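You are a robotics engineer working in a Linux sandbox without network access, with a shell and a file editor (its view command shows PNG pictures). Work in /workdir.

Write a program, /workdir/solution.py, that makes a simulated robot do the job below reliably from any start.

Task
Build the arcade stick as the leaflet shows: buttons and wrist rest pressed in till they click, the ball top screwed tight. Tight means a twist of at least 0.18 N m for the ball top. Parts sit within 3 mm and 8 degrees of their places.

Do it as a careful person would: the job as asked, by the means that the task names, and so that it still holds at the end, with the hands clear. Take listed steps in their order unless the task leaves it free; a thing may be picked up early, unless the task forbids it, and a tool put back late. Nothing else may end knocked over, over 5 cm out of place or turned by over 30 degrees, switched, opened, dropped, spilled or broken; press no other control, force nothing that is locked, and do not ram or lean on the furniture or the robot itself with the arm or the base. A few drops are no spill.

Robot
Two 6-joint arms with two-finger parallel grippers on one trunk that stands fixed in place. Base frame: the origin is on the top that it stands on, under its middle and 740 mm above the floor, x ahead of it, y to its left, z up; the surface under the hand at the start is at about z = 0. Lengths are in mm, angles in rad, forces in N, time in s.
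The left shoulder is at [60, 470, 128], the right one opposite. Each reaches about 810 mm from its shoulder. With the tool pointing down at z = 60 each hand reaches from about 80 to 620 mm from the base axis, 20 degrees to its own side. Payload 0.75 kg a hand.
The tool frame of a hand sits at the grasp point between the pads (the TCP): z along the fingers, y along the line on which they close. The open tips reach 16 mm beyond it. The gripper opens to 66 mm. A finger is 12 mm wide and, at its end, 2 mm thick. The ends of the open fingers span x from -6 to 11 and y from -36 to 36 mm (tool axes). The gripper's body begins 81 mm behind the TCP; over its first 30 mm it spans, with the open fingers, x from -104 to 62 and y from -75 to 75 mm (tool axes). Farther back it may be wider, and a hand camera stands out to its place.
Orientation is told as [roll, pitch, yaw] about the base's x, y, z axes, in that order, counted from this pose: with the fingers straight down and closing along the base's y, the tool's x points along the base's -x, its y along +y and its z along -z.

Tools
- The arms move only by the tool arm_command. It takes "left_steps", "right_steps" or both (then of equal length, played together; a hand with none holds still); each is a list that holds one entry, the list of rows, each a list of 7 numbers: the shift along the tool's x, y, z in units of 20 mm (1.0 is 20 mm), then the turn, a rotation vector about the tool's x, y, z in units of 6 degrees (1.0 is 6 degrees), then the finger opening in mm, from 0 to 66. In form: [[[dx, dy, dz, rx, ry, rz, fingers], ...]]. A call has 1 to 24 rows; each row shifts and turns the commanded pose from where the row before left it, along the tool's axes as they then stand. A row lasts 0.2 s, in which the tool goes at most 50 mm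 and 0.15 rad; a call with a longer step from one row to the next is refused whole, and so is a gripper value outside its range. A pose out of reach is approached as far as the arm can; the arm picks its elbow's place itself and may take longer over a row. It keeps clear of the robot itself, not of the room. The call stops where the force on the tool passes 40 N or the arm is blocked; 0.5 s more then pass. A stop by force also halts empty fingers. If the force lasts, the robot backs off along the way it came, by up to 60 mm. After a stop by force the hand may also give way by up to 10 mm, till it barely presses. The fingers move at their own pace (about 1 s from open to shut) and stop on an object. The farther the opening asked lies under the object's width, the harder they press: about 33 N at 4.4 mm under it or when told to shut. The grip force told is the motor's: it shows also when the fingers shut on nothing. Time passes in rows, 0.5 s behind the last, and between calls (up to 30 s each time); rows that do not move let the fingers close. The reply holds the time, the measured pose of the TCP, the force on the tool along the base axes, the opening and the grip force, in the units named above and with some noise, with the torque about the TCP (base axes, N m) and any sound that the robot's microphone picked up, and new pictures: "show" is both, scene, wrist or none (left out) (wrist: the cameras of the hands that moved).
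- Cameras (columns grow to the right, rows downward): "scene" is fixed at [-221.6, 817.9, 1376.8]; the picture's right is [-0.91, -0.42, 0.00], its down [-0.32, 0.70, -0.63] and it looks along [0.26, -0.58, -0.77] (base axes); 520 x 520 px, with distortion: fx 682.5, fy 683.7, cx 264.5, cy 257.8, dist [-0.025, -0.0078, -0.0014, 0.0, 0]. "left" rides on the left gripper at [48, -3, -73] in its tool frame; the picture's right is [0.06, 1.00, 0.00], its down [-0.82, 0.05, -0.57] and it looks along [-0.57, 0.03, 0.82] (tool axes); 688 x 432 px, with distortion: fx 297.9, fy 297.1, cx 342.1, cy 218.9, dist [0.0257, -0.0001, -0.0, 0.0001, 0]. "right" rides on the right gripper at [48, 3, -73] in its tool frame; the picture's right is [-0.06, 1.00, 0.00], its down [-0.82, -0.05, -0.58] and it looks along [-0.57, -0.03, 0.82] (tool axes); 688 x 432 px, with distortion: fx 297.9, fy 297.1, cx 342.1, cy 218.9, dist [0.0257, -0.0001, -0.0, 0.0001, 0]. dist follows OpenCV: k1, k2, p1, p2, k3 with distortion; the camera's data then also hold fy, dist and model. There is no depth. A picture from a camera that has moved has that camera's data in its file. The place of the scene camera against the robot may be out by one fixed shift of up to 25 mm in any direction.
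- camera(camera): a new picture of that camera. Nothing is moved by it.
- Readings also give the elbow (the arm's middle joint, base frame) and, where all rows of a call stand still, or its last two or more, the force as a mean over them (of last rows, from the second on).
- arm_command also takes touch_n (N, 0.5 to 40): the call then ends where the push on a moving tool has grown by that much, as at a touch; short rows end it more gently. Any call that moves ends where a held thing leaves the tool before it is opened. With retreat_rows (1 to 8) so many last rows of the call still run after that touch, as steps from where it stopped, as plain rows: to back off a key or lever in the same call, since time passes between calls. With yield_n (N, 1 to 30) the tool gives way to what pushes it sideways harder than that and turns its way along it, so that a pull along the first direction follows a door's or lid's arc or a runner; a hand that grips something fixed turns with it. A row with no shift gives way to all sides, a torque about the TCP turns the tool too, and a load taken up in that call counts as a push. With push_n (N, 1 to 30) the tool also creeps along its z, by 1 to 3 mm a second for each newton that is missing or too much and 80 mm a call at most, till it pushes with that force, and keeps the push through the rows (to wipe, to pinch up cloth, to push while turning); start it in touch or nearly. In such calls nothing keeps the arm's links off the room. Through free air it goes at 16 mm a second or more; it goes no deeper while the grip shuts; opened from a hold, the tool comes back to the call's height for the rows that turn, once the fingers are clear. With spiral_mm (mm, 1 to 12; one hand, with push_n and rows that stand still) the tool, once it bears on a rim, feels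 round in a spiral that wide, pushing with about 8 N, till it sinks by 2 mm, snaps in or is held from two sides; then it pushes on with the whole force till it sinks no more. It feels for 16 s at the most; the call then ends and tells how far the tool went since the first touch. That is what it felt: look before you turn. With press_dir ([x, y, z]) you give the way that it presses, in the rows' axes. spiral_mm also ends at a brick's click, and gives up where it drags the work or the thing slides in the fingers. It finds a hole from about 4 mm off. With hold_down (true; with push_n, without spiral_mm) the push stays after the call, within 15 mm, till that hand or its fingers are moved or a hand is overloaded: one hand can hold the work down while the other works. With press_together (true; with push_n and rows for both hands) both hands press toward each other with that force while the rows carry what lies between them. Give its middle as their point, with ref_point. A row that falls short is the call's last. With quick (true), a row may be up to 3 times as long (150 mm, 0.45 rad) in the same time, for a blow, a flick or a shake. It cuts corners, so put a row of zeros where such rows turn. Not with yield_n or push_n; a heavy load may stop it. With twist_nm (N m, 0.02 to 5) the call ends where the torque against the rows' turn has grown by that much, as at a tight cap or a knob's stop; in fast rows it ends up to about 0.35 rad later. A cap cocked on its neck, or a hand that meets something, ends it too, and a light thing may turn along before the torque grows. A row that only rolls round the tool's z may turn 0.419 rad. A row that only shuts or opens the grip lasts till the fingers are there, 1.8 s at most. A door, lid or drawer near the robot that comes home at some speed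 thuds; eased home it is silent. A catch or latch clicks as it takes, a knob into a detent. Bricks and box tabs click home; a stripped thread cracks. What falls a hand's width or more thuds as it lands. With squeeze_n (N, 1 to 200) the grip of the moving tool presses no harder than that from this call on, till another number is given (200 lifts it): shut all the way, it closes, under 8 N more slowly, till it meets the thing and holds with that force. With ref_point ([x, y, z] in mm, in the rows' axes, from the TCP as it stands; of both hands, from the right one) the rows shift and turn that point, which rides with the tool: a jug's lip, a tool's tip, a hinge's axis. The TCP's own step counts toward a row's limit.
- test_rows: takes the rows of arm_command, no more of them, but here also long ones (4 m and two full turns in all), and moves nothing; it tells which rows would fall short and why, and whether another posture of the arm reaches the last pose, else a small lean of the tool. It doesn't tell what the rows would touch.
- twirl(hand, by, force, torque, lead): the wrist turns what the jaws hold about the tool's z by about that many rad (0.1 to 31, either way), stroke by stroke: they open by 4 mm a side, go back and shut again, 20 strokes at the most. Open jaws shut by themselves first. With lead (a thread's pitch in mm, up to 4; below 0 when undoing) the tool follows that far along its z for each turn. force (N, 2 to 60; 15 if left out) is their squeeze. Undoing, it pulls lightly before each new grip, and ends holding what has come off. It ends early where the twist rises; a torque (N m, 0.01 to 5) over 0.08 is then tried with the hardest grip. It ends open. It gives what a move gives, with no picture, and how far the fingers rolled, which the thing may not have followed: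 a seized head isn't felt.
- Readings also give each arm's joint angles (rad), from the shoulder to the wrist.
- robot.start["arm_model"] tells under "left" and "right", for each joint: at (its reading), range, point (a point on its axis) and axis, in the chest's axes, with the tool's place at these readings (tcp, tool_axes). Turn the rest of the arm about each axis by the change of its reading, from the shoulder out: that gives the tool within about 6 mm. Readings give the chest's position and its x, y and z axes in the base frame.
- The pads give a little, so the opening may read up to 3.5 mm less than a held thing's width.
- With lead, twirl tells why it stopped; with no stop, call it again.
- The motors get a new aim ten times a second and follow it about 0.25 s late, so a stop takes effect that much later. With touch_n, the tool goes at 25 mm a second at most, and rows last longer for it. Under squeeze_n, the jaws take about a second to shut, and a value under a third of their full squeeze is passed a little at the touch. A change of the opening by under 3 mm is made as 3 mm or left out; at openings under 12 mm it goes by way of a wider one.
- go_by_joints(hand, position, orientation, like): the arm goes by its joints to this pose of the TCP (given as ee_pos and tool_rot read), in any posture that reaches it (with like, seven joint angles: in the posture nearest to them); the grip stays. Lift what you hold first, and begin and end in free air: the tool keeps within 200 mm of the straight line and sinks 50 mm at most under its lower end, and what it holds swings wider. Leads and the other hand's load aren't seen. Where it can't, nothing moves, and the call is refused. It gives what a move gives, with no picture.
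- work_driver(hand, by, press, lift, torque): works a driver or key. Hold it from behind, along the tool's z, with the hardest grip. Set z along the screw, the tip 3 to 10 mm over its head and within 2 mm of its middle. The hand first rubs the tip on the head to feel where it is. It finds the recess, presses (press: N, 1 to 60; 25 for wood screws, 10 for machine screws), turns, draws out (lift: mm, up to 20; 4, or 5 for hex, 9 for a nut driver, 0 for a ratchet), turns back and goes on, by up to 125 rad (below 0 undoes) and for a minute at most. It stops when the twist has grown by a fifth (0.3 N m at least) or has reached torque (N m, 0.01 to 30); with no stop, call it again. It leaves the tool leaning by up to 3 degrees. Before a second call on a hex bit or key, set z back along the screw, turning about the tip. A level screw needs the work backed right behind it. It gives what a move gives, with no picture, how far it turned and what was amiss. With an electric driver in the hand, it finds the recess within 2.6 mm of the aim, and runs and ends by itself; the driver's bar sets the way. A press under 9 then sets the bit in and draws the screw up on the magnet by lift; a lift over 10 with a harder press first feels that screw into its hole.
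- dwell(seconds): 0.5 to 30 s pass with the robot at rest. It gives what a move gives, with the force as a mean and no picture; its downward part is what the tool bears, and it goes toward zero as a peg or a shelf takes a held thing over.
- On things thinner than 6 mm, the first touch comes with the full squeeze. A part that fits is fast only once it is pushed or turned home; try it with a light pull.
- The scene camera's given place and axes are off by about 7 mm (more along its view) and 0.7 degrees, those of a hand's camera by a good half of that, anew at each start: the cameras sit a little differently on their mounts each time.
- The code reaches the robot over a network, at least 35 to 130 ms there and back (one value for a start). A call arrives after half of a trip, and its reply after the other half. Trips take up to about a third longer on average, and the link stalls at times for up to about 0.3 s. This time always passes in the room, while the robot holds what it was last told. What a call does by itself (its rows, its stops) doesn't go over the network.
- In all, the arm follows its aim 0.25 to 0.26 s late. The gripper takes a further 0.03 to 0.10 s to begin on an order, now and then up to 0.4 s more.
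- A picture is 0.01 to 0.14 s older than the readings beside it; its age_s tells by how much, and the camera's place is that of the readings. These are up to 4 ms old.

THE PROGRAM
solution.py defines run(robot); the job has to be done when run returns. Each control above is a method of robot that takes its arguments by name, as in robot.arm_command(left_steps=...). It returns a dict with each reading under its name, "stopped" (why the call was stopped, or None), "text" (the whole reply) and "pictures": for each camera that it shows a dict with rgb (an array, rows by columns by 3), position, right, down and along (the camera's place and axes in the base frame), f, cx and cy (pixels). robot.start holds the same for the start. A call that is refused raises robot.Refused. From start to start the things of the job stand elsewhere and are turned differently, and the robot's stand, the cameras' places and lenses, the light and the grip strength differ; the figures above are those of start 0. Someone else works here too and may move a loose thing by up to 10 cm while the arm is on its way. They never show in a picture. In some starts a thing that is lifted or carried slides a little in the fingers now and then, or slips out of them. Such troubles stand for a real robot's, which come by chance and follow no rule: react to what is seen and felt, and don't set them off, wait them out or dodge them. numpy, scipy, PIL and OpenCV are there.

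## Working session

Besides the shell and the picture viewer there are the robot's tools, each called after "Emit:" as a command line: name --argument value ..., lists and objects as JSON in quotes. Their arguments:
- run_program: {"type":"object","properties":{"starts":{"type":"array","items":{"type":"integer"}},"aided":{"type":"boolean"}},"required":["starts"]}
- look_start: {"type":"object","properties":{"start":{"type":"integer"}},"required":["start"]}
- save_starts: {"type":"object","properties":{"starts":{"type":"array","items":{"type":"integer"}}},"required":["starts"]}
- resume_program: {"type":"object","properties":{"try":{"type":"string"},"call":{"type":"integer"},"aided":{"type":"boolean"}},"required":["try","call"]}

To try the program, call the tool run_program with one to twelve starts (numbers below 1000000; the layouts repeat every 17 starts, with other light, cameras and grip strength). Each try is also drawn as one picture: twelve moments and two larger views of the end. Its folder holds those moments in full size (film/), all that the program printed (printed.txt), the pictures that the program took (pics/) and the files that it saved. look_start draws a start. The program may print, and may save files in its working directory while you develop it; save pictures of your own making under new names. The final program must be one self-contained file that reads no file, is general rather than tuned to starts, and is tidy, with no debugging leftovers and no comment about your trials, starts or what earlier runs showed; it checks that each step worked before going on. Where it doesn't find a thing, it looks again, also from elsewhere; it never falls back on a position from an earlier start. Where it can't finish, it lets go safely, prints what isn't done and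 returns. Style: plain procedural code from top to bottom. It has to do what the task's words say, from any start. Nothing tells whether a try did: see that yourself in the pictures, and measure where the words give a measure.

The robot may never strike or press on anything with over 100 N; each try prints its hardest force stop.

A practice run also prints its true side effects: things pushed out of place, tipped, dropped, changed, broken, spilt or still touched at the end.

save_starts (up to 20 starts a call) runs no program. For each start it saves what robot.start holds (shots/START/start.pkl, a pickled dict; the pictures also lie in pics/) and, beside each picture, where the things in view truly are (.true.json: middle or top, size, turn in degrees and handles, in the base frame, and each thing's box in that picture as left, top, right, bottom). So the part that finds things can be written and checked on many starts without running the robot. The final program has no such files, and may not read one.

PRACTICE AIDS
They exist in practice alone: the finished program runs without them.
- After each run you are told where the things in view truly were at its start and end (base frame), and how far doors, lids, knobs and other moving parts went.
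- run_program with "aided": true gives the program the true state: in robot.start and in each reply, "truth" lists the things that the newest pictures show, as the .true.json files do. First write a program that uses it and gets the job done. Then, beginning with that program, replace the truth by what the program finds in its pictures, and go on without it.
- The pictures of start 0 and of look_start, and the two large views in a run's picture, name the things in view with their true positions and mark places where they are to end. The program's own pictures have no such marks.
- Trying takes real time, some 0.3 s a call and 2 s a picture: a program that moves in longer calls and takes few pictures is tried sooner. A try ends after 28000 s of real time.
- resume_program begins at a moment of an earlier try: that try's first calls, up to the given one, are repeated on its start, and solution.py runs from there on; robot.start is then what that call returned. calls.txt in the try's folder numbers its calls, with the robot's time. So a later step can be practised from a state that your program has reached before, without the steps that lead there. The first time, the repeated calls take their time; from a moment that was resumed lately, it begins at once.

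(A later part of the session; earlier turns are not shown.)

```bash
cd /workdir; ls; ls dev dev/src; wc -l dev/src/*.py
```

```text
dev
pics
runs
shots
solution.py
start0
dev:
ball.pkl
base.py
build.sh
cal1.py
cal2.py
cal3.py
cal4.py
cal5.py
cal6.py
cal7.py
cal8.py
ed.py
h_drop.py
h_rec.py
h_survey.py
h_x.py
h_y.py
held.pkl
lib.py
mont.py
plain_035.py
red.pkl
res.sh
sol_024.py
src
sum.sh
t1.py
t10.py
t11.py
t12.py
t13.py
t14.py
t15.py
t16.py
t17.py
t18.py
t19.py
t2.py
t20.py
t21.py
t22.py
t23.py
t24.py
t25.py
t26.py
t3.py
t4.py
t5.py
t6.py
t7.py
t8.py
t9.py
t_find.py

dev/src:
10_geometry.py
20_arm.py
30_camera.py
40_case.py
50_parts.py
55_room.py
60_survey.py
70_handle.py
75_ball.py
80_build.py
85_screw.py
90_run.py
    98 dev/src/10_geometry.py
   248 dev/src/20_arm.py
   162 dev/src/30_camera.py
   172 dev/src/40_case.py
   394 dev/src/50_parts.py
   136 dev/src/55_room.py
   201 dev/src/60_survey.py
   308 dev/src/70_handle.py
    57 dev/src/75_ball.py
   171 dev/src/80_build.py
    89 dev/src/85_screw.py
    96 dev/src/90_run.py
  2132 total
```

```bash
cd /workdir; cat dev/src/80_build.py dev/src/90_run.py
```

```text
# ---------------------------------------------------------------- building

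# For each kind: how far above its seat it first meets the case or the lever, and where it is let go.
HEIGHTS = {"arcade button": (16.2, 10.0), "menu button": (16.2, 10.0), "wrist rest": (4.0, 0.5),
           "sleeve": (37.0, 4.0), "dust disc": (37.0, 8.0), "ball top": (10.0, 0.0)}
CLICKING = ("arcade button", "menu button", "wrist rest")
# How far above its seat a button stands when it is cocked in its hole.
COCKED = 8.0


def see_case(world, view, parts):
    """The case's pose as a close view shows it, or None where it is not about where it was."""
    case, edges, share = fit_case(view, world["case"], (12, 8, 5, 3, 2, 2), parts)
    near = np.linalg.norm(carry(case, BOX_CORNERS) - carry(world["case"], BOX_CORNERS), axis=1).max() < 9
    return case if near and share > 0.58 and len(edges[0]) > 40 else None


def release_room(maps, part, tool):
    """How high over its seat a part is let go, so that the fingers clear its neighbours, and their room there."""
    kind, lowest = part["kind"], HEIGHTS[part["kind"]][1]
    for height in (lowest, lowest + 1.5, lowest + 3) if kind in GROOVES else (lowest,):
        room = room_for(maps, carry(shifted(tool, height * UP), hand_points(breadth(kind, part["hold"]) + 8)))
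        if room > 0:
            break
    return height, room


def seat_options(world, part):
    """The poses of the right hand that would hold a part in its seat, the best first."""
    arm, kind, hold, maps, options = world["right"], part["kind"], part["hold"], map_heights(world, part), []
    (entry, lowest), yaws, view = HEIGHTS[kind], YAWS, make_view(arm, arm["lens"])
    clear = clear_of_fingers(view) & ~cover(view, [(kind, view["tool"] @ hold)])
    points, _, names = case_edges()
    points = points[~np.isin(names, [other["edges"] for other in world["parts"] if other["built"]])]
    if kind == "wrist rest":
        yaws = yaw_of(world["case"]) - yaw_of(pose(axes=upright_axes(hold, 0.0)) @ hold) + np.array([0, np.pi])
    for yaw in yaws:
        axes = upright_axes(hold, yaw)
        tool = pose(carry(world["case"], part["seat"]) - axes @ hold[:3, 3], axes)
        (release, room), cost = release_room(maps, part, tool), ease(arm, shifted(tool, (entry + 25) * UP))
        if room > 0 and cost is not None:
            shown = inside(clear, project(view, carry(world["case"], points), shifted(tool, (entry + 15) * UP) @ arm["mount"]))
            options.append((cost + release - lowest + CRAMPED[min(room + 2, 6)] - min(shown.sum(), 180) / 45, tool))
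    return [tool for _, tool in sorted(options, key=lambda option: option[0])]


def line_up(world, part):
    """Carries a part over its seat and looks at both; gives the tool's pose that seats it, or None."""
    arm, kind, unseen = world["right"], part["kind"], 0
    for attempt in range(4):
        options = seat_options(world, part)
        if not options:
            return None
        tool = options[min(2 * attempt, len(options) - 1)]
        arrived = travel(world, arm, shifted(tool, (HEIGHTS[kind][0] + 15 + 25 * unseen) * UP), part)
        if not still_holds(arm, part):
            return None
        if not arrived:
            continue
        view = look(arm)
        hold = measure_hold(view, part)
        if hold is None:
            return None
        part["hold"], case = hold, see_case(world, view, world["parts"])
        if not can_build(world, arm, kind, hold, 0.06):
            return None
        if case is not None:
            axes = turn_onto(tool[:3, :3] @ hold[:3, 2], UP) @ tool[:3, :3]
            if kind == "wrist rest":
                axes = turn(UP * wrapped(2 * (yaw_of(case) - yaw_of(pose(axes=axes) @ hold))) / 2) @ axes
            return pose(carry(case, part["seat"]) - axes @ hold[:3, 3], axes)
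        unseen += 1
        if unseen == 2:
            world["case lost"] = True
            return None
    return None


def feel_for_seat(arm):
    """Pushes a part that bears on a rim down; where it does not give, the hand feels round for the seat."""
    before = tool_pose(arm)[2, 3]
    push_along(arm, [(0, 0)] * 4, push_n=8)
    if before - tool_pose(arm)[2, 3] > 3:
        push_along(arm, [(0, 0)] * 6, push_n=8)
    else:
        push_along(arm, [(0, 0)] * 2, push_n=8, spiral_mm=4)


def slide_in(arm):
    """Works the free end of the wrist rest into the recess, then slides it along until the recess's end stops it."""
    wiggle, start = [(0, 1.5), (0, 1.5), (0, -2), (0, -2), (0, -2), (0, 1.5), (0, 1.5)], tool_pose(arm)
    push_along(arm, [(0, 0)] * 3 + wiggle + [(-2, 0)] * 6, push_n=5)
    for slid in range(12, 30, 3):
        if arm["force"] @ start[:3, 0] > 16 or slid + (inverse(start) @ tool_pose(arm))[0, 3] > 15:
            break
        push_along(arm, [(-1.5, 0)] * 2, push_n=5)
    push_along(arm, [(2, 0)] * 3 + wiggle + [(0, 0)], push_n=5)


def insert(world, part, tool):
    """Lowers a lined-up part into its seat and, if it goes in, lets go."""
    arm, entry = world["right"], HEIGHTS[part["kind"]][0]
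    release = release_room(map_heights(world, part), part, tool)[0]
    start = tool @ pose((7, 0, 0)) if part is world["rest"] else tool
    move(arm, shifted(start, (entry + 12) * UP), 15)
    settle(arm, shifted(start, (entry + 4) * UP), 0.3)
    down = lower(arm, start, entry + 1.5, release)
    if part is world["rest"]:
        slide_in(arm)
    elif not down and still_holds(arm, part):
        feel_for_seat(arm)
    if not still_holds(arm, part) or tool_pose(arm)[2, 3] - tool[2, 3] > release + 2.2:
        withdraw(arm, (entry + 15) * UP)
        return
    set_grip(arm, arm["width"] + 9)
    part["hold"] = None
    withdraw(arm, (tool[2, 3] + entry + 30 - tool_pose(arm)[2, 3]) * UP)


def wears_sleeve(view, case):
    """Whether the lever is black farther out than its bare shaft reaches."""
    lever, shade = case @ pose(LEVER), log_shade(view)
    side = np.cross(UP, unit(carry(inverse(lever), view["camera"][:3, 3]) * (1, 1, 0)))
    rings = [[out * sense * side + height * UP for out in (5.3, 5.8) for height in (20, 22, 24)] for sense in (1, -1)]
    *flanks, top = (np.median(sample(shade, project(view, carry(lever, ring)))) for ring in (*rings, 19 * spokes(24)))
    return min(flanks) < top - 0.33


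def is_seated(world, view, part):
    """Whether a view shows a part in its seat, where a button may also stand cocked."""
    case = see_case(world, view, [dict(other, built=True) if other is part else other for other in world["parts"]])
    if case is None:
        return False
    world["case close by"], view["blocks"], best = case, (), 0.4
    if part["kind"] == "sleeve":
        return wears_sleeve(view, case)
    for height in (0.0, COCKED) if part["kind"] in GROOVES else (max(part["proud"], 0),):
        seat = case @ pose(part["seat"] + height * UP)
        slack, searches = ((2, 2, 2, 10, 10, 0), (14, 9)) if height == COCKED else ((3, 3, 1, 0, 0, 0), ())
        frame, ((fit, shown),) = fit_part([view], part, seat, slack, (*searches, 6, 4, 2.5))
        if shown > 10 and best < min(fit / shown, 0.5) and np.linalg.norm((frame - seat)[:3, 3]) < 3:
            part["proud"], best = height, fit / shown
    return best > 0.4


def in_own_seat(world, part):
    return np.linalg.norm(part["frame"][:3, 3] - carry(world["case"], part["seat"])) < 8 and part["frame"][2, 2] > 0.9


def clicked(arm):
    return any("snap" in sound or "click" in sound for sound in arm["heard"])


def press(world, part):
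    """Presses the part below the hand home with the closed fingers; tells whether it clicked."""
    arm = world["right"]
    if clicked(arm):
        return True
    spot = carry(world["case close by"], part["seat"] + CLOUDS[part["kind"]][:, 2].max() * UP)
    axes = tool_pose(arm)[:3, :3]
    tool = pose(spot - axes @ CLOSED_TIPS, axes)
    set_grip(arm, 0)
    top, most = 1.5 * part["proud"], 33 if part is world["rest"] else 22
    if move(arm, shifted(tool, (top + 12) * UP), 10) and settle(arm, shifted(tool, (top + 4) * UP), 0.8, 4):
        for depth in np.arange(-top, 20, 1.6):
            if clicked(arm) or not move(arm, shifted(tool, -depth * UP), 2, False) or arm["force"][2] > most:
                break
    withdraw(arm, 35 * UP)
    return clicked(arm)


# ---------------------------------------------------------------- the job

def install(world, part):
    """Puts the part that the right hand holds in its seat; tells whether it left the hand there."""
    arm, is_ball = world["right"], part["kind"] == "ball top"
    if is_ball and not (inspect_ball(world, part) and can_build(world, arm, "ball top", part["hold"], 0.06)):
        return False
    tool = line_up(world, part)
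    if tool is not None:
        (set_on_stud if is_ball else insert)(world, part, tool)
    return part["hold"] is None and np.hypot(*(tool_pose(arm)[:3, 3] - carry(world["case"], part["seat"]))[:2]) < 30


def make_fast(world, part):
    """Makes sure that a part lies in its seat, and presses or screws it home; tells whether it is built in."""
    arm, kind = world["right"], part["kind"]
    seat = carry(world["case"], part["seat"])
    make_way(world, arm)
    set_grip(arm, OPEN)
    places = [pose(seat + 65 * UP + aside * axes[:, 0], axes)
              for aside in (0, 30) for axes in map(tool_axes, YAWS[::3])]
    places = sorted((place for place in places if ease(arm, place) is not None), key=lambda place: ease(arm, place))
    over_it, efforts = np.linalg.norm(tool_pose(arm)[:3, 3] - seat) < 90, 0
    for place in [None] * int(over_it) + places[:5:2]:
        if (place is None or travel(world, arm, place)) and is_seated(world, look(arm), part):
            if screw_home(world, part) if kind == "ball top" else kind not in CLICKING or press(world, part):
                return True
            efforts, arm["grip"] = efforts + 1, OPEN
            if efforts == 2 and kind != "ball top":
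                break
    part["last seen"] = seat
    return False


def build_in(world, part):
    """Takes a part, by way of the table where it must change hands or be righted, and builds it in."""
    world["right"]["heard"].clear()
    for attempt in range(18):
        if world["case lost"]:
            find_case_again(world)
        elif attempt % 6 == 5:
            # What keeps failing may be another thing that looks like the part.
            look_all_over(world, VARIATIONS[-1 - attempt // 6])
        if part["frame"] is None:
            search(world, part)
            if in_own_seat(world, part) and make_fast(world, part):
                return
            if in_own_seat(world, part) and part["kind"] not in CLICKING:
                part["frame"] = None
                continue
        on_top = [other for other in world["parts"] if part is world["rest"] and other is not part
                  and other["frame"] is not None and beyond_edge(part["frame"], REST_HALF, other["frame"][:3, 3]) < 2]
        taken = on_top[0] if on_top else part
        arm = fetch(world, taken)
        if arm is None:
            continue
        if taken is part and can_build(world, arm, part["kind"], part["hold"]) and install(world, part):
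            if make_fast(world, part):
                return
        put_away(world, arm, taken)
    raise Unfinished(f"the {part['name']} could not be built in")


def look_round(world):
    """Calibrates the arms and maps the table."""
    views, world["case"] = survey(world["right"], world["left"])
    world["clutter"], wall = map_clutter(views, world["case"])
    world["right"]["elbow limit"] = wall - 90
    world["board"] = find_board(world, views)
    find_parts(world, views, world["parts"])


def let_go(arm):
    """Opens a hand, low over whatever is under it if it still holds a part, and parks it."""
    if arm["grip"] == 0 and arm["width"] > 5:
        move(arm, shifted(tool_pose(arm), (17 - tool_pose(arm)[2, 3]) * UP), 5, touch_n=8)
    set_grip(arm, OPEN)
    withdraw(arm, 30 * UP)
    park(arm)


def run(robot):
    parts = list_parts()
    world = {"right": make_arm(robot, "right"), "left": make_arm(robot, "left"), "case lost": False, "parts": parts,
             "rest": next(part for part in parts if part["kind"] == "wrist rest")}
    try:
        look_round(world)
        for part in parts:
            build_in(world, part)
            part["built"], part["frame"] = True, None
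    except (Unfinished, robot.Refused) as trouble:
        print(f"Stopped: {trouble}. Not built in: {', '.join(part['name'] for part in parts if not part['built'])}.")
    else:
        print("The arcade stick is built.")
    for arm in (world["right"], world["left"]):
        let_go(arm)
```

```bash
cd /workdir; cat dev/src/50_parts.py dev/src/60_survey.py
```

```text
# ---------------------------------------------------------------- the parts

BALL = 17.2
# A part's frame lies in its middle with z up as it is built in. Round parts: (radius, z) along the outline.
PROFILES = {
    "arcade button": [(11.0, -12.2), (14.4, -11.4), (16.5, 4.0), (16.5, 6.7), (12.1, 11.1), (6.0, 12.2)],
    "menu button": [(8.0, -12.2), (11.4, -11.4), (13.5, 4.0), (13.5, 6.7), (9.1, 11.1), (4.0, 12.2)],
    "sleeve": [(6.5, -13.4), (6.5, 13.4)],
    "dust disc": [(19.0, -1.0), (19.0, 1.0)],
    "ball top": [(BALL * np.cos(angle), max(BALL * np.sin(angle), -16.0)) for angle in np.radians(range(-85, 90, 10))],
}
CLOUDS = {kind: np.vstack([radius * spokes(60) + z * UP for radius, z in profile]) for kind, profile in PROFILES.items()}
# The radius and the height of the dark line round a button's cap.
GROOVES, GROOVE_HEIGHT = {"arcade button": 12.8, "menu button": 9.8}, 7.6
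REST_HALF = np.array([99.5, 14.5, 8.0])
BOARD_HALF = np.array([95.0, 28.0, 7.5])
PEG_SHOULDER, PEG_TOP, PEG_SPACING = 27.0, 34.0, 62.0
CLOUDS["wrist rest"] = np.array(list(product((-1, 1), repeat=3))) * REST_HALF
# Mixes of red, green and blue in which each colour stands out from wood and from the case.
MIXES = {"red": (0.75, -1, 0), "orange": (1, -1, 0), "yellow": (0.4, 0.5, -1.2), "green": (-1, 1.4, -0.4),
         "blue": (-0.8, 0, 1), "white": (-0.3, 0, 1), "black": (-0.5, -0.5, 0)}


def hull(kind, spacing=7):
    """Points on a part's surface."""
    if kind == "wrist rest":
        return np.array(list(product(np.linspace(-1, 1, 15), (-1, 1), (-1, 1)))) * REST_HALF
    return CLOUDS[kind][::spacing]


def colour_mask(view, colour):
    image = colours(view)
    red, green, blue = image.transpose(2, 0, 1)
    total = red + green + blue + 20
    if colour == "white":
        return (blue > 0.745 * red) & (green > 0.88 * red) & (blue < 1.1 * red) & (total > np.where(blue < 0.93 * red, 280, 520))
    if colour == "black":
        return (total < 0.55 * cv2.morphologyEx(total, cv2.MORPH_CLOSE, np.ones((45, 45), np.uint8))) & (total < 200)
    return {"red": (red - np.maximum(green, blue) > 0.27 * total) & (green - blue < 0.09 * total),
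            "orange": (red - green > 0.17 * total) & (green - blue > 0.07 * total),
            "yellow": (np.minimum(red, green) - blue > 0.21 * total) & (red - green < 0.17 * total),
            "green": green - np.maximum(red, blue) > 0.09 * total,
            "blue": blue - np.maximum(red, green) > 0.13 * total}[colour]


def layers(view, colour):
    """The picture in the colour's mix, the colour's mask and the mask of what the fingers leave clear."""
    if colour not in view["layers"]:
        clear = clear_of_fingers(view, 2)
        view["layers"][colour] = (colours(view) @ np.float32(MIXES[colour]), colour_mask(view, colour) & clear, clear)
    return view["layers"][colour]


def log_shade(view):
    if "shade" not in view["layers"]:
        view["layers"]["shade"] = np.log(colours(view).sum(axis=2) + 20)
    return view["layers"]["shade"]


def rest_outline(view, frame):
    """Points of the wrist rest's orange pad that make its outline, and the direction of each edge."""
    shoulder = np.array([(0.0, 0.5)] + [(2.5 * np.cos(a) - 2.5, 5.5 + 2.5 * np.sin(a)) for a in np.radians(np.arange(0, 91, 15))])
    points, tangents = [], []
    for across, along, count in ((1, 0, 22), (0, 1, 6)):
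        for side, station in product((1, -1), np.linspace(-1, 1, count) * (REST_HALF[along] - 6)):
            section = np.zeros((len(shoulder), 3))
            section[:, along], section[:, across] = station, side * (REST_HALF[across] - (0.8, 0.4)[across] + shoulder[:, 0])
            section[:, 2] = shoulder[:, 1]
            points.append(section)
            tangents.append(np.cross(UP, side * np.eye(3)[across]))
    points = np.array(points)
    normals = edge_normals(view, carry(frame, points[:, -1]), -np.array(tangents) @ frame[:3, :3].T)[1]
    reach = (project(view, carry(frame, points)).reshape(len(points), -1, 2) * normals[:, None]).sum(axis=2)
    return points[np.arange(len(points)), reach.argmax(axis=1)], normals


def outline(view, kind, frame):
    """Points of a part that make its outline in a view, and the outward normals there."""
    if kind == "wrist rest":
        return rest_outline(view, frame)
    cloud, normals = CLOUDS[kind], spokes(48)[:, :2]
    if kind in GROOVES and "held" not in view and angle_between(view["camera"][:3, 3] - frame[:3, 3], frame[:3, 2]) < 1.15:
        # A button's sides lie in shade.
        cloud = cloud[cloud[:, 2] > 5]
    points = cloud[(project(view, carry(frame, cloud)) @ normals.T).argmax(axis=0)]
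    if kind == "sleeve":
        flanks = np.flatnonzero(points[:, 2] != np.roll(points[:, 2], 1))
        points = np.vstack([points[::2]] + [points[flanks] * (1, 1, share) for share in np.linspace(-0.8, 0.8, 10)])
        normals = np.vstack([normals[::2]] + [normals[flanks]] * 10)
    return points, normals


def unblocked(view, points, colour=None):
    """Which points neither the case nor the wrist rest hides; black ones are also lost before the case's walls."""
    result = np.ones(len(points), bool)
    for frame, half in view.get("blocks", ()):
        eye, ends = carry(inverse(frame), view["camera"][:3, 3]), carry(inverse(frame), points)
        crossings = np.array([(side * half - eye) / (ends - eye + 1e-9) for side in (-1, 1)])
        enter, leave = crossings.min(axis=0).max(axis=1), crossings.max(axis=0).min(axis=1)
        before = (1 - enter) * np.linalg.norm(ends - eye, axis=1) < 5
        if colour == "black" and half is not REST_HALF:
            before &= crossings.min(axis=0).argmax(axis=1) == 2
        result &= (enter > leave) | before | (np.abs(ends) < half).all(axis=1)
    return result


def cover(view, things):
    """Mask of the pixels that parts, given by kind and pose, cover."""
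    mask = np.zeros(view["picture"]["rgb"].shape[:2], np.uint8)
    for kind, frame in things:
        pixels = project(view, carry(frame, hull(kind, 1) * (1 + 2 / np.abs(CLOUDS[kind]).max(axis=0))))
        if (pixels[:, 0] > -1e4).any():
            cv2.fillConvexPoly(mask, cv2.convexHull(pixels[pixels[:, 0] > -1e4].astype(np.int32)), 1)
    return mask > 0


def match_groove(view, kind, frame, offsets, clear):
    """Matches the near half of the dark line round a button's cap; gives the matched edges and how many points show."""
    ways = spokes(48)[spokes(48) @ unit(carry(inverse(frame), view["camera"][:3, 3]) * (1, 1, 0)) > 0.1]
    points = GROOVES[kind] * ways + GROOVE_HEIGHT * UP
    pixels, normals = edge_normals(view, carry(frame, points), np.cross(ways, UP) @ frame[:3, :3].T)
    before, line, after = (sample(log_shade(view), pixels[:, None] + normals[:, None] * (offsets + by)[:, None])
                           for by in (-2.5, 0, 2.5))
    offset, depth = peaks((before + after) / 2 - line - np.abs(before - after) / 3, offsets)
    good = inside(clear, pixels) & (depth > 0.06)
    return (points[good], (pixels + normals * offset[:, None])[good], normals[good]), inside(clear, pixels).sum()


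def match_colour(view, colour, frame, points, normals, offsets, clear):
    """Matches points of a part's outline to where its colour ends; gives the matched edges and how many points show."""
    pixels = project(view, carry(frame, points))
    offset, height = peaks(-rises(layers(view, colour)[0], pixels, normals, offsets), offsets)
    found = pixels + normals * offset[:, None]
    shown = inside(clear, pixels + normals) & inside(clear, pixels - normals)
    shown &= unblocked(view, carry(frame, points), colour)
    good = shown & inside(clear, found + normals) & (height > 6)
    return (points[good], found[good], normals[good]), shown.sum()


def match_cap(view, part, frame, offsets, clear):
    """Matches the far half of a built-in button's outline, where no shade blurs it."""
    points, normals = (values[::2] for values in outline(view, part["kind"], frame))
    far = points @ unit(carry(inverse(frame), view["camera"][:3, 3]) * (1, 1, 0)) < 5
    return match_colour(view, part["colour"], frame, points[far], normals[far], offsets, clear)


def match_outline(view, part, frame, search):
    """Matches a part's outline, and a held button's groove too."""
    offsets, clear = np.arange(-search, search + 0.1, 0.5), layers(view, part["colour"])[2]
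    edges, shown = match_colour(view, part["colour"], frame, *outline(view, part["kind"], frame), offsets, clear)
    if "held" in view and part["kind"] in GROOVES:
        line, count = match_groove(view, part["kind"], frame, offsets, clear)
        return joined(edges, line), shown + count
    return edges, shown


def fit_part(views, part, frame, slack, searches):
    """Fits a part's outline in the views; slack tells how far (mm, degrees) its pose may be from the guess.

    Gives the pose and, for each view, how many points of the outline fit and how many show."""
    free, change = np.flatnonzero(slack), np.zeros(np.count_nonzero(slack))

    def placed(values):
        return nudged(frame, np.eye(6)[free].T @ values)

    for search in searches:
        matches = [match_outline(view, part, placed(change), search) for view in views]

        def errors(values):
            moved = placed(values)
            return np.concatenate([misses(view, edges, frame=moved) for view, (edges, _) in zip(views, matches)])

        change = robust_fit(errors, lambda values: 2 * values / np.array(slack)[free], change, max(search / 5, 0.5))
    return placed(change), np.array([((np.abs(misses(view, edges, frame=placed(change))) < 1.0).sum(), shown)
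                                     for view, (edges, shown) in zip(views, matches)])


def filling(view, part, frame):
    """The share of a part's silhouette that has its colour, less that of a band round it."""
    _, mask, clear = layers(view, part["colour"])
    points, normals = outline(view, part["kind"], frame)
    shown = unblocked(view, carry(frame, points), part["colour"])
    pixels, normals, middle = project(view, carry(frame, points))[shown], normals[shown], project(view, frame[:3, 3])
    inner = np.vstack([middle + share * (pixels - 1.5 * normals - middle) for share in (0.55, 0.7, 0.85)])
    shares = [inside(mask, spots).sum() / max(inside(clear, spots).sum(), 1) for spots in (inner, pixels + 4 * normals)]
    return shares[0] - shares[1]


def lying(kind, spot, floor, axis):
    """The pose of a part with this axis that rests over a spot on a floor."""
    axes = turn_onto(UP, unit(np.array(axis, float)))
    return pose((spot[0], spot[1], floor - (CLOUDS[kind] @ axes.T)[:, 2].min()), axes)


def has_heading(kind, frame):
    """Whether a resting part's outline changes as it turns on the table."""
    return kind == "wrist rest" or (kind != "ball top" and abs(frame[2, 2]) < 0.7)


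def showing(views, part, frame):
    """The views in which a part at this pose would show, the nearest first."""
    spots = carry(frame, 8 * spokes(8))
    views = [view for view in views
             if (inside(layers(view, part["colour"])[2], project(view, spots), 6) & unblocked(view, spots)).mean() > 0.6]
    if part["kind"] == "sleeve":
        # Seen nearly end on, the sleeve's glossy flank mirrors the table.
        views = [view for view in views if abs(unit(view["camera"][:3, 3] - frame[:3, 3]) @ frame[:3, 2]) < 0.93] or views
    return sorted(views, key=lambda view: np.linalg.norm(view["camera"][:3, 3] - frame[:3, 3]))[:4]


def groove(view, frame):
    """How much darker the line is where an arcade button's cap would meet its rim."""
    eye = carry(inverse(frame), view["camera"][:3, 3])
    ways = spokes(36)[spokes(36) @ unit(eye * (1, 1, 0)) > -0.2]
    points = ways[:, None] * np.arange(7.0, 15.1, 0.5)[:, None] + GROOVE_HEIGHT * UP
    shade = sample(log_shade(view), project(view, carry(frame, points)).reshape(len(ways), -1, 2))
    dips = np.minimum(np.maximum.accumulate(shade, axis=1), np.maximum.accumulate(shade[:, ::-1], axis=1)[:, ::-1]) - shade
    return np.percentile(dips[:, 5:].max(axis=1), 35)


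def judge(views, part, frame):
    """Fits a resting part from a guess of its pose; gives a mark for the fit, 1 at best, and the pose."""
    views = showing(views, part, frame)
    likely = [view for view in views if filling(view, part, frame) > 0.15]
    if len(likely) < max(1, min(2, len(views) - 1)):
        return 0.0, frame
    turns, marks = has_heading(part["kind"], frame), []
    slack = (10, 10, 0.2 if part["kind"] == "wrist rest" else 1.5, 0, 0, 20 * turns)
    frame = fit_part(likely, part, frame, slack, (18, 12, 7, 4, 2.5)[0 if part["kind"] == "sleeve" and turns else 2:])[0]
    for view in likely:
        own, ((fit, shown),) = fit_part([view], part, frame, (2, 2, 0, 0, 0, turns), (3, 2))
        marks.append(fit / (shown + 3) * max(filling(view, part, own), 0) ** 0.5)
    mark = sum(sorted(marks)[-2:]) / min(len(views), 2)
    if part["colour"] == "red" and frame[2, 2] > 0.7:
        grooved = np.mean([min(groove(view, frame), 0.2) for view in likely]) > 0.055
        mark *= 1.0 if grooved == (part["kind"] == "arcade button") else 0.5
    return mark, frame


def blobs(world, view, part):
    """The middles of the patches in a view that have a part's colour and about its size."""
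    mask = layers(view, part["colour"])[1].astype(np.uint8)
    if part["colour"] == "black":
        # The case's walls and the shade at their foot are black too.
        for ends in zip(BOX_CORNERS, np.roll(BOX_CORNERS, 1, axis=0)):
            wall = project(view, carry(world["case"], [*ends, *(1.05 * np.array(ends[::-1]) - CASE_TOP * UP)]))
            if (wall > -1e4).all():
                cv2.fillConvexPoly(mask, wall.astype(np.int32), 0)
        mask = cv2.morphologyEx(mask, cv2.MORPH_CLOSE, np.ones((5, 5), np.uint8))
    mask = cv2.morphologyEx(mask, cv2.MORPH_OPEN, np.ones((3, 3), np.uint8))
    _, _, stats, middles = cv2.connectedComponentsWithStats(mask)
    reach = np.linalg.norm(at_height(view, middles, 15.0) - view["camera"][:3, 3], axis=1) / view["picture"]["f"]
    share = stats[:, cv2.CC_STAT_AREA] * reach ** 2 / np.ptp(CLOUDS[part["kind"]][:, 0]) ** 2
    return middles[1:][(share[1:] > 0.2) & (share[1:] < 6)]


def open_seats(world, part):
    """The poses in which a part would lie loose in the seats that fit it; the sleeve looks too much like the shaft."""
    return [world["case"] @ pose(other["seat"] + max(other["proud"], 0.5) * UP) for other in world["parts"]
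            if other["kind"] == part["kind"] != "sleeve" and not other["built"]]


def beyond_edge(base, half, spot):
    """How far a spot lies outside the footprint of a box."""
    return (np.abs(carry(inverse(base), spot)[:2]) - half[:2]).max()


def floors_under(world, part, frame):
    """The heights that a part at about this pose may stand on: a seat, a peg, another thing or the table."""
    spot, foot, floors = frame[:3, 3], carry(frame, CLOUDS[part["kind"]])[:, 2].min(), [0.0]
    for seat in open_seats(world, part):
< truncated lines 272-287 >
...OULDER,) * (kind == "dust disc")
    for view, floor in product(views, floors):
        for pixel, axis in product(blobs(world, view, part), axes):
            height = lying(kind, UP, floor, axis)[2, 3]
            spot = at_height(view, pixel, height)[0]
            frame = lying(kind, spot, floor, axis)
            if not within_job(world, spot) or all(abs(other - floor) > 5 for other in floors_under(world, part, frame)):
                continue
            if floor == CASE_TOP and at_seat(world, spot, part):
                continue
            if not any(np.linalg.norm(spot - other) < 5 and way is axis for other, way in tried):
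                tried.append((spot, axis))
                yield frame


def at_seat(world, spot, part):
    """Whether a spot lies over a built-in part or, for a black part, over any of the case's dark hollows."""
    local = carry(inverse(world["case"]), spot)[:2]
    return any((np.abs(local - other["seat"][:2]) < (REST_HALF[:2] + 4 if other is world["rest"] else 15)).all()
               for other in world["parts"] if other["built"] or part["colour"] == "black")


def within_job(world, spot):
    """Whether a spot is in the arms' reach and clear of the leaflet and of other work."""
    column, row = np.round((spot[:2] - MAP_CORNER) / MAP_CELL).astype(int)
    return np.hypot(*spot[:2]) < 720 and 0 <= row < MAP_SHAPE[0] and 0 <= column < MAP_SHAPE[1] and world["clutter"][row, column] < 18


def candidates(world, views, part, upset):
    """Marks and poses of what looks like a part in the views."""
    if part["kind"] == "wrist rest":
        return [judge(views, part, frame) for floor in (0.0, CASE_TOP) for frame in [guess_rest(views, floor)]
                if (beyond_edge(world["case"], CASE_HALF, frame[:3, 3]) < 0) == (floor > 0)]
    seats = open_seats(world, part) if upset and any(other["built"] or "last seen" in other for other in world["parts"]) else []
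    return [judge(views, part, frame) for frame in [*guesses(world, views, part, upset), *seats]]


def guess_rest(views, floor):
    """The likeliest pose of the wrist rest on a floor of this height."""
    seen, known = np.zeros((2, *MAP_SHAPE), np.float32)
    for view in views:
        mask, clear = level_map(view, layers(view, "orange")[1].astype(np.float32), floor + 13.0)
        seen, known = seen + mask * clear, known + clear
    return shifted(best_bar((seen - 0.3 * known) / (known + 0.2), REST_HALF), floor * UP)


def find_board(world, views):
    """The pose of the peg board, whose wood is redder than the table's."""
    tint, known = np.zeros((2, *MAP_SHAPE), np.float32)
    for view in views:
        image, clear = level_map(view, colours(view), 2 * BOARD_HALF[2])
        red, green, blue = image.transpose(2, 0, 1) + 2
        clear &= (blue < 0.73 * red) & (blue > 0.35 * red) & (green > 0.74 * red) & (green > 50)
        tint, known = tint + clear * (red - green) / (red + green), known + clear
    tint /= known + 1e-3
    return best_bar(np.clip(tint - np.median(tint[known > 0]), 0, 0.035) * (world["clutter"] < 18), BOARD_HALF)


def best_bar(evidence, half):
    """The pose on the table at which a box of this half size covers the most evidence and has the least round it."""
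    def bar(along, across):
        beyond = np.maximum(np.abs(along) - half[0], np.abs(across) - half[1])
        return [np.where(beyond < 0, 1.0, np.where(beyond < 15, -1.0, 0.0))]

    return shifted(best_placement([evidence], bar, 120, range(0, 180, 2))[1], half[2] * UP)


def list_parts():
    """The parts in the leaflet's order, each with its seat in the case's frame."""
    parts = [(f"{colour} {kind}", kind, colour, (*place, -4.0), f"hole {index}")
             for index, (colour, place, radius) in enumerate(BUTTONS)
             for kind in ["arcade button" if radius > 13 else "menu button"]]
    parts += [("wrist rest", "wrist rest", "orange", RECESS + 4.0 * UP, "recess"),
              ("sleeve", "sleeve", "black", LEVER + 13.4 * UP, None),
              ("dust disc", "dust disc", "white", LEVER + 1.0 * UP, None),
              ("ball top", "ball top", "red", LEVER + 43.0 * UP, None)]
    return [{"name": name, "kind": kind, "colour": colour, "seat": np.array(seat, float), "edges": edges,
             "frame": None, "hold": None, "built": False, "blocked": [], "proud": 0.0}
            for name, kind, colour, seat, edges in parts]


def mark_blocks(world, views):
    rest = world["rest"]["frame"]
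    for view in views:
        view["blocks"] = [(shifted(world["case"], -CASE_TOP / 2 * UP), CASE_BOX)]
        view["blocks"] += [] if rest is None else [(rest, REST_HALF)]


def is_taken(world, colour, frame):
    """Whether a pose belongs to another part, or proved to be no part when seen from close by."""
    others = [part["frame"] for part in world["parts"] if part["colour"] == colour and part["frame"] is not None]
    return any(np.linalg.norm(other[:3, 3] - frame[:3, 3]) < 24 for other in others)


def find_parts(world, views, wanted):
    """Gives the wanted parts that have no pose the poses that fit best in the views."""
    for rests, upset, least in ((True, False, 0.4), (False, False, 0.62), (False, True, 0.5)):
        mark_blocks(world, views)
        missing = [part for part in wanted if part["frame"] is None and (part["kind"] == "wrist rest") == rests]
        found = [(mark * (1.0 if frame[2, 2] > 0.7 else 0.85), kind, colour, frame)
                 for kind, colour in sorted({(part["kind"], part["colour"]) for part in missing})
                 for mark, frame in candidates(world, views, {"kind": kind, "colour": colour}, upset)]
        for mark, kind, colour, frame in sorted(found, key=lambda entry: -entry[0]):
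            takers = [part for part in missing if part["frame"] is None and (part["kind"], part["colour"]) == (kind, colour)]
            if mark > least and takers and not is_taken(world, colour, frame):
                takers[0]["frame"] = frame
                if kind == "dust disc" and abs(frame[2, 3] - PEG_SHOULDER) < 5:
                    world["board"][:2, 3] = frame[:2, 3]
# ---------------------------------------------------------------- looking round

# Places of the tool (x, y, z, yaw, pitch) from which each camera surveys its part of the table.
LOOKOUTS = {
    "right": [(350, -180, 270, -1.2, 0.35), (350, -110, 270, -1.2, 0.35), (210, -250, 270, -1.2, 0.35),
              (150, -250, 270, -0.6, 0.35), (210, -110, 270, 0.0, 0.35), (210, -320, 270, 0.6, 0.35)],
    "left": [(280, 240, 270, -0.6, 0.35), (280, 170, 270, 0.0, 0.35), (210, 100, 270, 0.0, 0.6),
             (210, 30, 270, 0.6, 0.35)],
}
VARIATIONS = (0.0, 1.0, -1.0)
PARKING = {"right": (300, -440, 250), "left": (280, 400, 260)}


def park(arm):
    rise(arm)
    move(arm, pose(PARKING[arm["name"]], tool_axes(0.0)))


def rise(arm):
    goal = lifted(arm, tool_pose(arm), TRAVEL_HEIGHT)
    if tool_pose(arm)[2, 3] < TRAVEL_HEIGHT - 15 and goal is not None:
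        move(arm, goal, 25)


def facing(arm, spot, axes, distance):
    """The tool's pose with these axes at which its camera looks at a spot from a distance."""
    return pose(spot - axes @ (arm["mount"][:3, 3] + distance * arm["mount"][:3, 2]), axes)


def sweep(arm, variation=0.0):
    views = []
    rise(arm)
    for x, y, z, yaw, pitch in LOOKOUTS[arm["name"]]:
        place = (x + 30 * variation, y - 25 * variation, z - 30 * abs(variation))
        goal = lifted(arm, pose(place, tool_axes(yaw + 0.7 * variation, pitch)), 0.0)
        if goal is not None and move(arm, goal):
            views.append(look(arm))
    return views


def balance_colours(arm, views):
    """Takes the camera's colour cast from the wood of the table."""
    seen = []
    for view in views:
        image, known = level_map(view, view["picture"]["rgb"], 0.0)
        seen.append(image[known & (np.abs(MAP_SPOTS[..., :2] - (260, -180)) < (180, 320)).all(axis=2)].astype(float))
    seen = np.vstack(seen) + 1
    wood = seen[(seen[:, 0] > 1.1 * seen[:, 2]) & (seen[:, 1] > 0.72 * seen[:, 0]) & (seen[:, 1] > 60)]
    arm["gains"] = np.array([1.13, 1.0, 0.72]) / np.median(wood / wood[:, 1:2], axis=0)


def look_at_case(arm, case, count):
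    """Looks at the case from postures that differ as much as they can."""
    options, taken, views = [], [arm["joints"]], []
    for yaw, pitch, roll, distance in product(np.arange(-2.2, 1.9, 0.4), (-0.45, -0.2, 0.1, 0.4), (-0.2, 0.2), (230, 290, 360)):
        goal = facing(arm, case[:3, 3] + 25 * np.array([np.cos(yaw), np.sin(yaw), 0]), tool_axes(yaw, pitch, roll), distance)
        x, y, z = goal[:3, 3]
        if z > TRAVEL_HEIGHT - 15 and 100 < x < 400 and np.hypot(x, y) > 170:
            joints = posture(arm, goal)
            if joints is not None and abs(joints[5]) < 2.0 and joints[2] < 2.3:
                options.append((goal, joints))
    while options and len(views) < count:
        goal, joints = max(options, key=lambda option: min(np.linalg.norm((option[1] - other) * (2, 2, 2, 2, 2, 1)) for other in taken))
        taken.append(joints)
        move(arm, goal)
        views.append(look(arm))
    return views


def match_case(arms, views, case):
    """Matches the case's edges in the views, the surest first, calibrating as it goes."""
    for view in sorted(views, key=lambda view: np.linalg.norm(project(view, case[:3, 3]) - (344, 170))):
        if view.get("tried") or not inside(np.ones((432, 688), bool), project(view, case[:3, 3]))[0]:
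            continue
        fit, view["tried"] = seek_case(view, case), True
        if fit is not None:
            view["edges"] = fit[1]
            if not any("edges" in other for other in views if other is not view):
                case = flat_pose(fit[0][0, 3], fit[0][1, 3], CASE_TOP, yaw_of(fit[0]))
            case = calibrate(arms, views, case)
    return case


def survey(right, left):
    """Looks the table over with both hands and calibrates them; gives the views and the case's pose."""
    for arm in (right, left):
        renew_aim(arm)
    park(left)
    for _ in range(4):
        views, case = [], None
        for arm in (right, left):
            arm["offsets"] = np.zeros(6)
            own = sweep(arm)
            calibrate_mount(arm, own)
            balance_colours(arm, own)
            case = guess_case(own) if case is None else case
            own += look_at_case(arm, case, 3)
            park(arm)
            calibrate_mount(arm, own)
            views += own
            case = match_case([right] if arm is right else [right, left], views, case)
        # A last look with the first hand shows whether the case stood still throughout.
        views += look_at_case(right, case, 1)
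        views[-1]["fingers"] = find_finger_edges(views[-1], 2)
        case = match_case([right, left], views, case)
        matched = [view for view in views if "edges" in view]
        if ("edges" in views[-1] and all(sum(view["arm"] is arm for view in matched) > 1 for arm in (right, left))
                and all(np.mean(misses(view, view["edges"], frame=case) ** 2) < 3.5 for view in matched)):
            return views, case
        print("The views of the case do not agree; looking again.")
    raise Unfinished("the case was not found")


def look_down_at(world, arm, spot, count):
    """Views of a spot from above, with the hand turned another way for each."""
    options, views, yaws = [], [], []
    for yaw, pitch, distance in product(YAWS[::2], (0.5, 0.25, 0.0, -0.3), (230, 300)):
        goal = facing(arm, spot, tool_axes(yaw, pitch), distance)
        cost = ease(arm, goal)
        if cost is not None:
            options.append((cost + 6 * (0.5 - pitch), yaw, goal))
    maps = map_heights(world)
    for _, yaw, goal in sorted(options, key=lambda option: option[0]):
        if (len(views) < count and all(abs(wrapped(yaw - other)) > 0.9 for other in yaws)
                and room_for(maps[-1:], carry(goal, hand_points(OPEN)) - 15 * UP) and travel(world, arm, goal)):
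            yaws.append(yaw)
            views.append(look(arm))
    return views


def follow_case(world, views):
    """Keeps track of the case in views that should show it; tells whether one of them did."""
    views = [view for view in views if inside(clear_of_fingers(view), project(view, carry(world["case"], case_edges()[0]))).mean() > 0.4]
    for anew in (False, True):
        guess = guess_case(views) if anew and views else world["case"]
        for view in views:
            fit = seek_case(view, guess, world["parts"])
            if fit is not None:
                if np.abs(carry(fit[0], BOX_CORNERS) - carry(world["case"], BOX_CORNERS))[:, :2].max() > 5:
                    world["case"] = flat_pose(fit[0][0, 3], fit[0][1, 3], CASE_TOP, yaw_of(fit[0]))
                return True
    return False


def make_way(world, arm):
    """Parks the other arm."""
    other = world["left"] if arm is world["right"] else world["right"]
    goal = pose(PARKING[other["name"]], tool_axes(0.0))
    if np.linalg.norm((tool_pose(other) - goal)[:3, 3]) > 20 and not travel(world, other, goal):
        park(other)


def look_all_over(world, variation):
    """Finds the case and the loose parts afresh with both hands; tells whether the case was seen."""
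    views = []
    for arm in (world["left"], world["right"]):
        make_way(world, arm)
        arm["grip"] = OPEN
        views += sweep(arm, variation)
    seen = follow_case(world, views[::-1])
    world["board"] = find_board(world, views)
    loose = [part for part in world["parts"] if not part["built"]]
    for part in loose:
        part["frame"], part["blocked"] = None, []
    find_parts(world, views, loose)
    return seen


def find_case_again(world):
    """Looks for a case that is no longer where it was."""
    if not any(look_all_over(world, variation) for variation in VARIATIONS):
        raise Unfinished("the case was not found again")
    world["case lost"] = False


def look_at_spots(world, part, spots, count):
    """Looks for a part from above each of the spots."""
    views = []
    for spot in spots:
        arm = world["right"] if spot[1] < 60 - 0.35 * spot[0] else world["left"]
        make_way(world, arm)
        arm["grip"] = OPEN
        views += look_down_at(world, arm, spot, count)
    follow_case(world, views)
    find_parts(world, views, [part])


def search(world, part):
    """Looks for a part round where it was last seen, then all over the table, close by the case and from elsewhere."""
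    if "last seen" in part:
        look_at_spots(world, part, [part["last seen"]], 2)
    for variation in VARIATIONS:
        if part["frame"] is None:
            look_all_over(world, variation)
        if part["frame"] is None:
            ways = spokes(4) @ turn(0.5 * variation * UP).T
            look_at_spots(world, part, carry(world["case"], ways * (170, 130, 0)) * (1, 1, 0), 2)
    if part["frame"] is None:
        raise Unfinished(f"the {part['name']} was not found")
```

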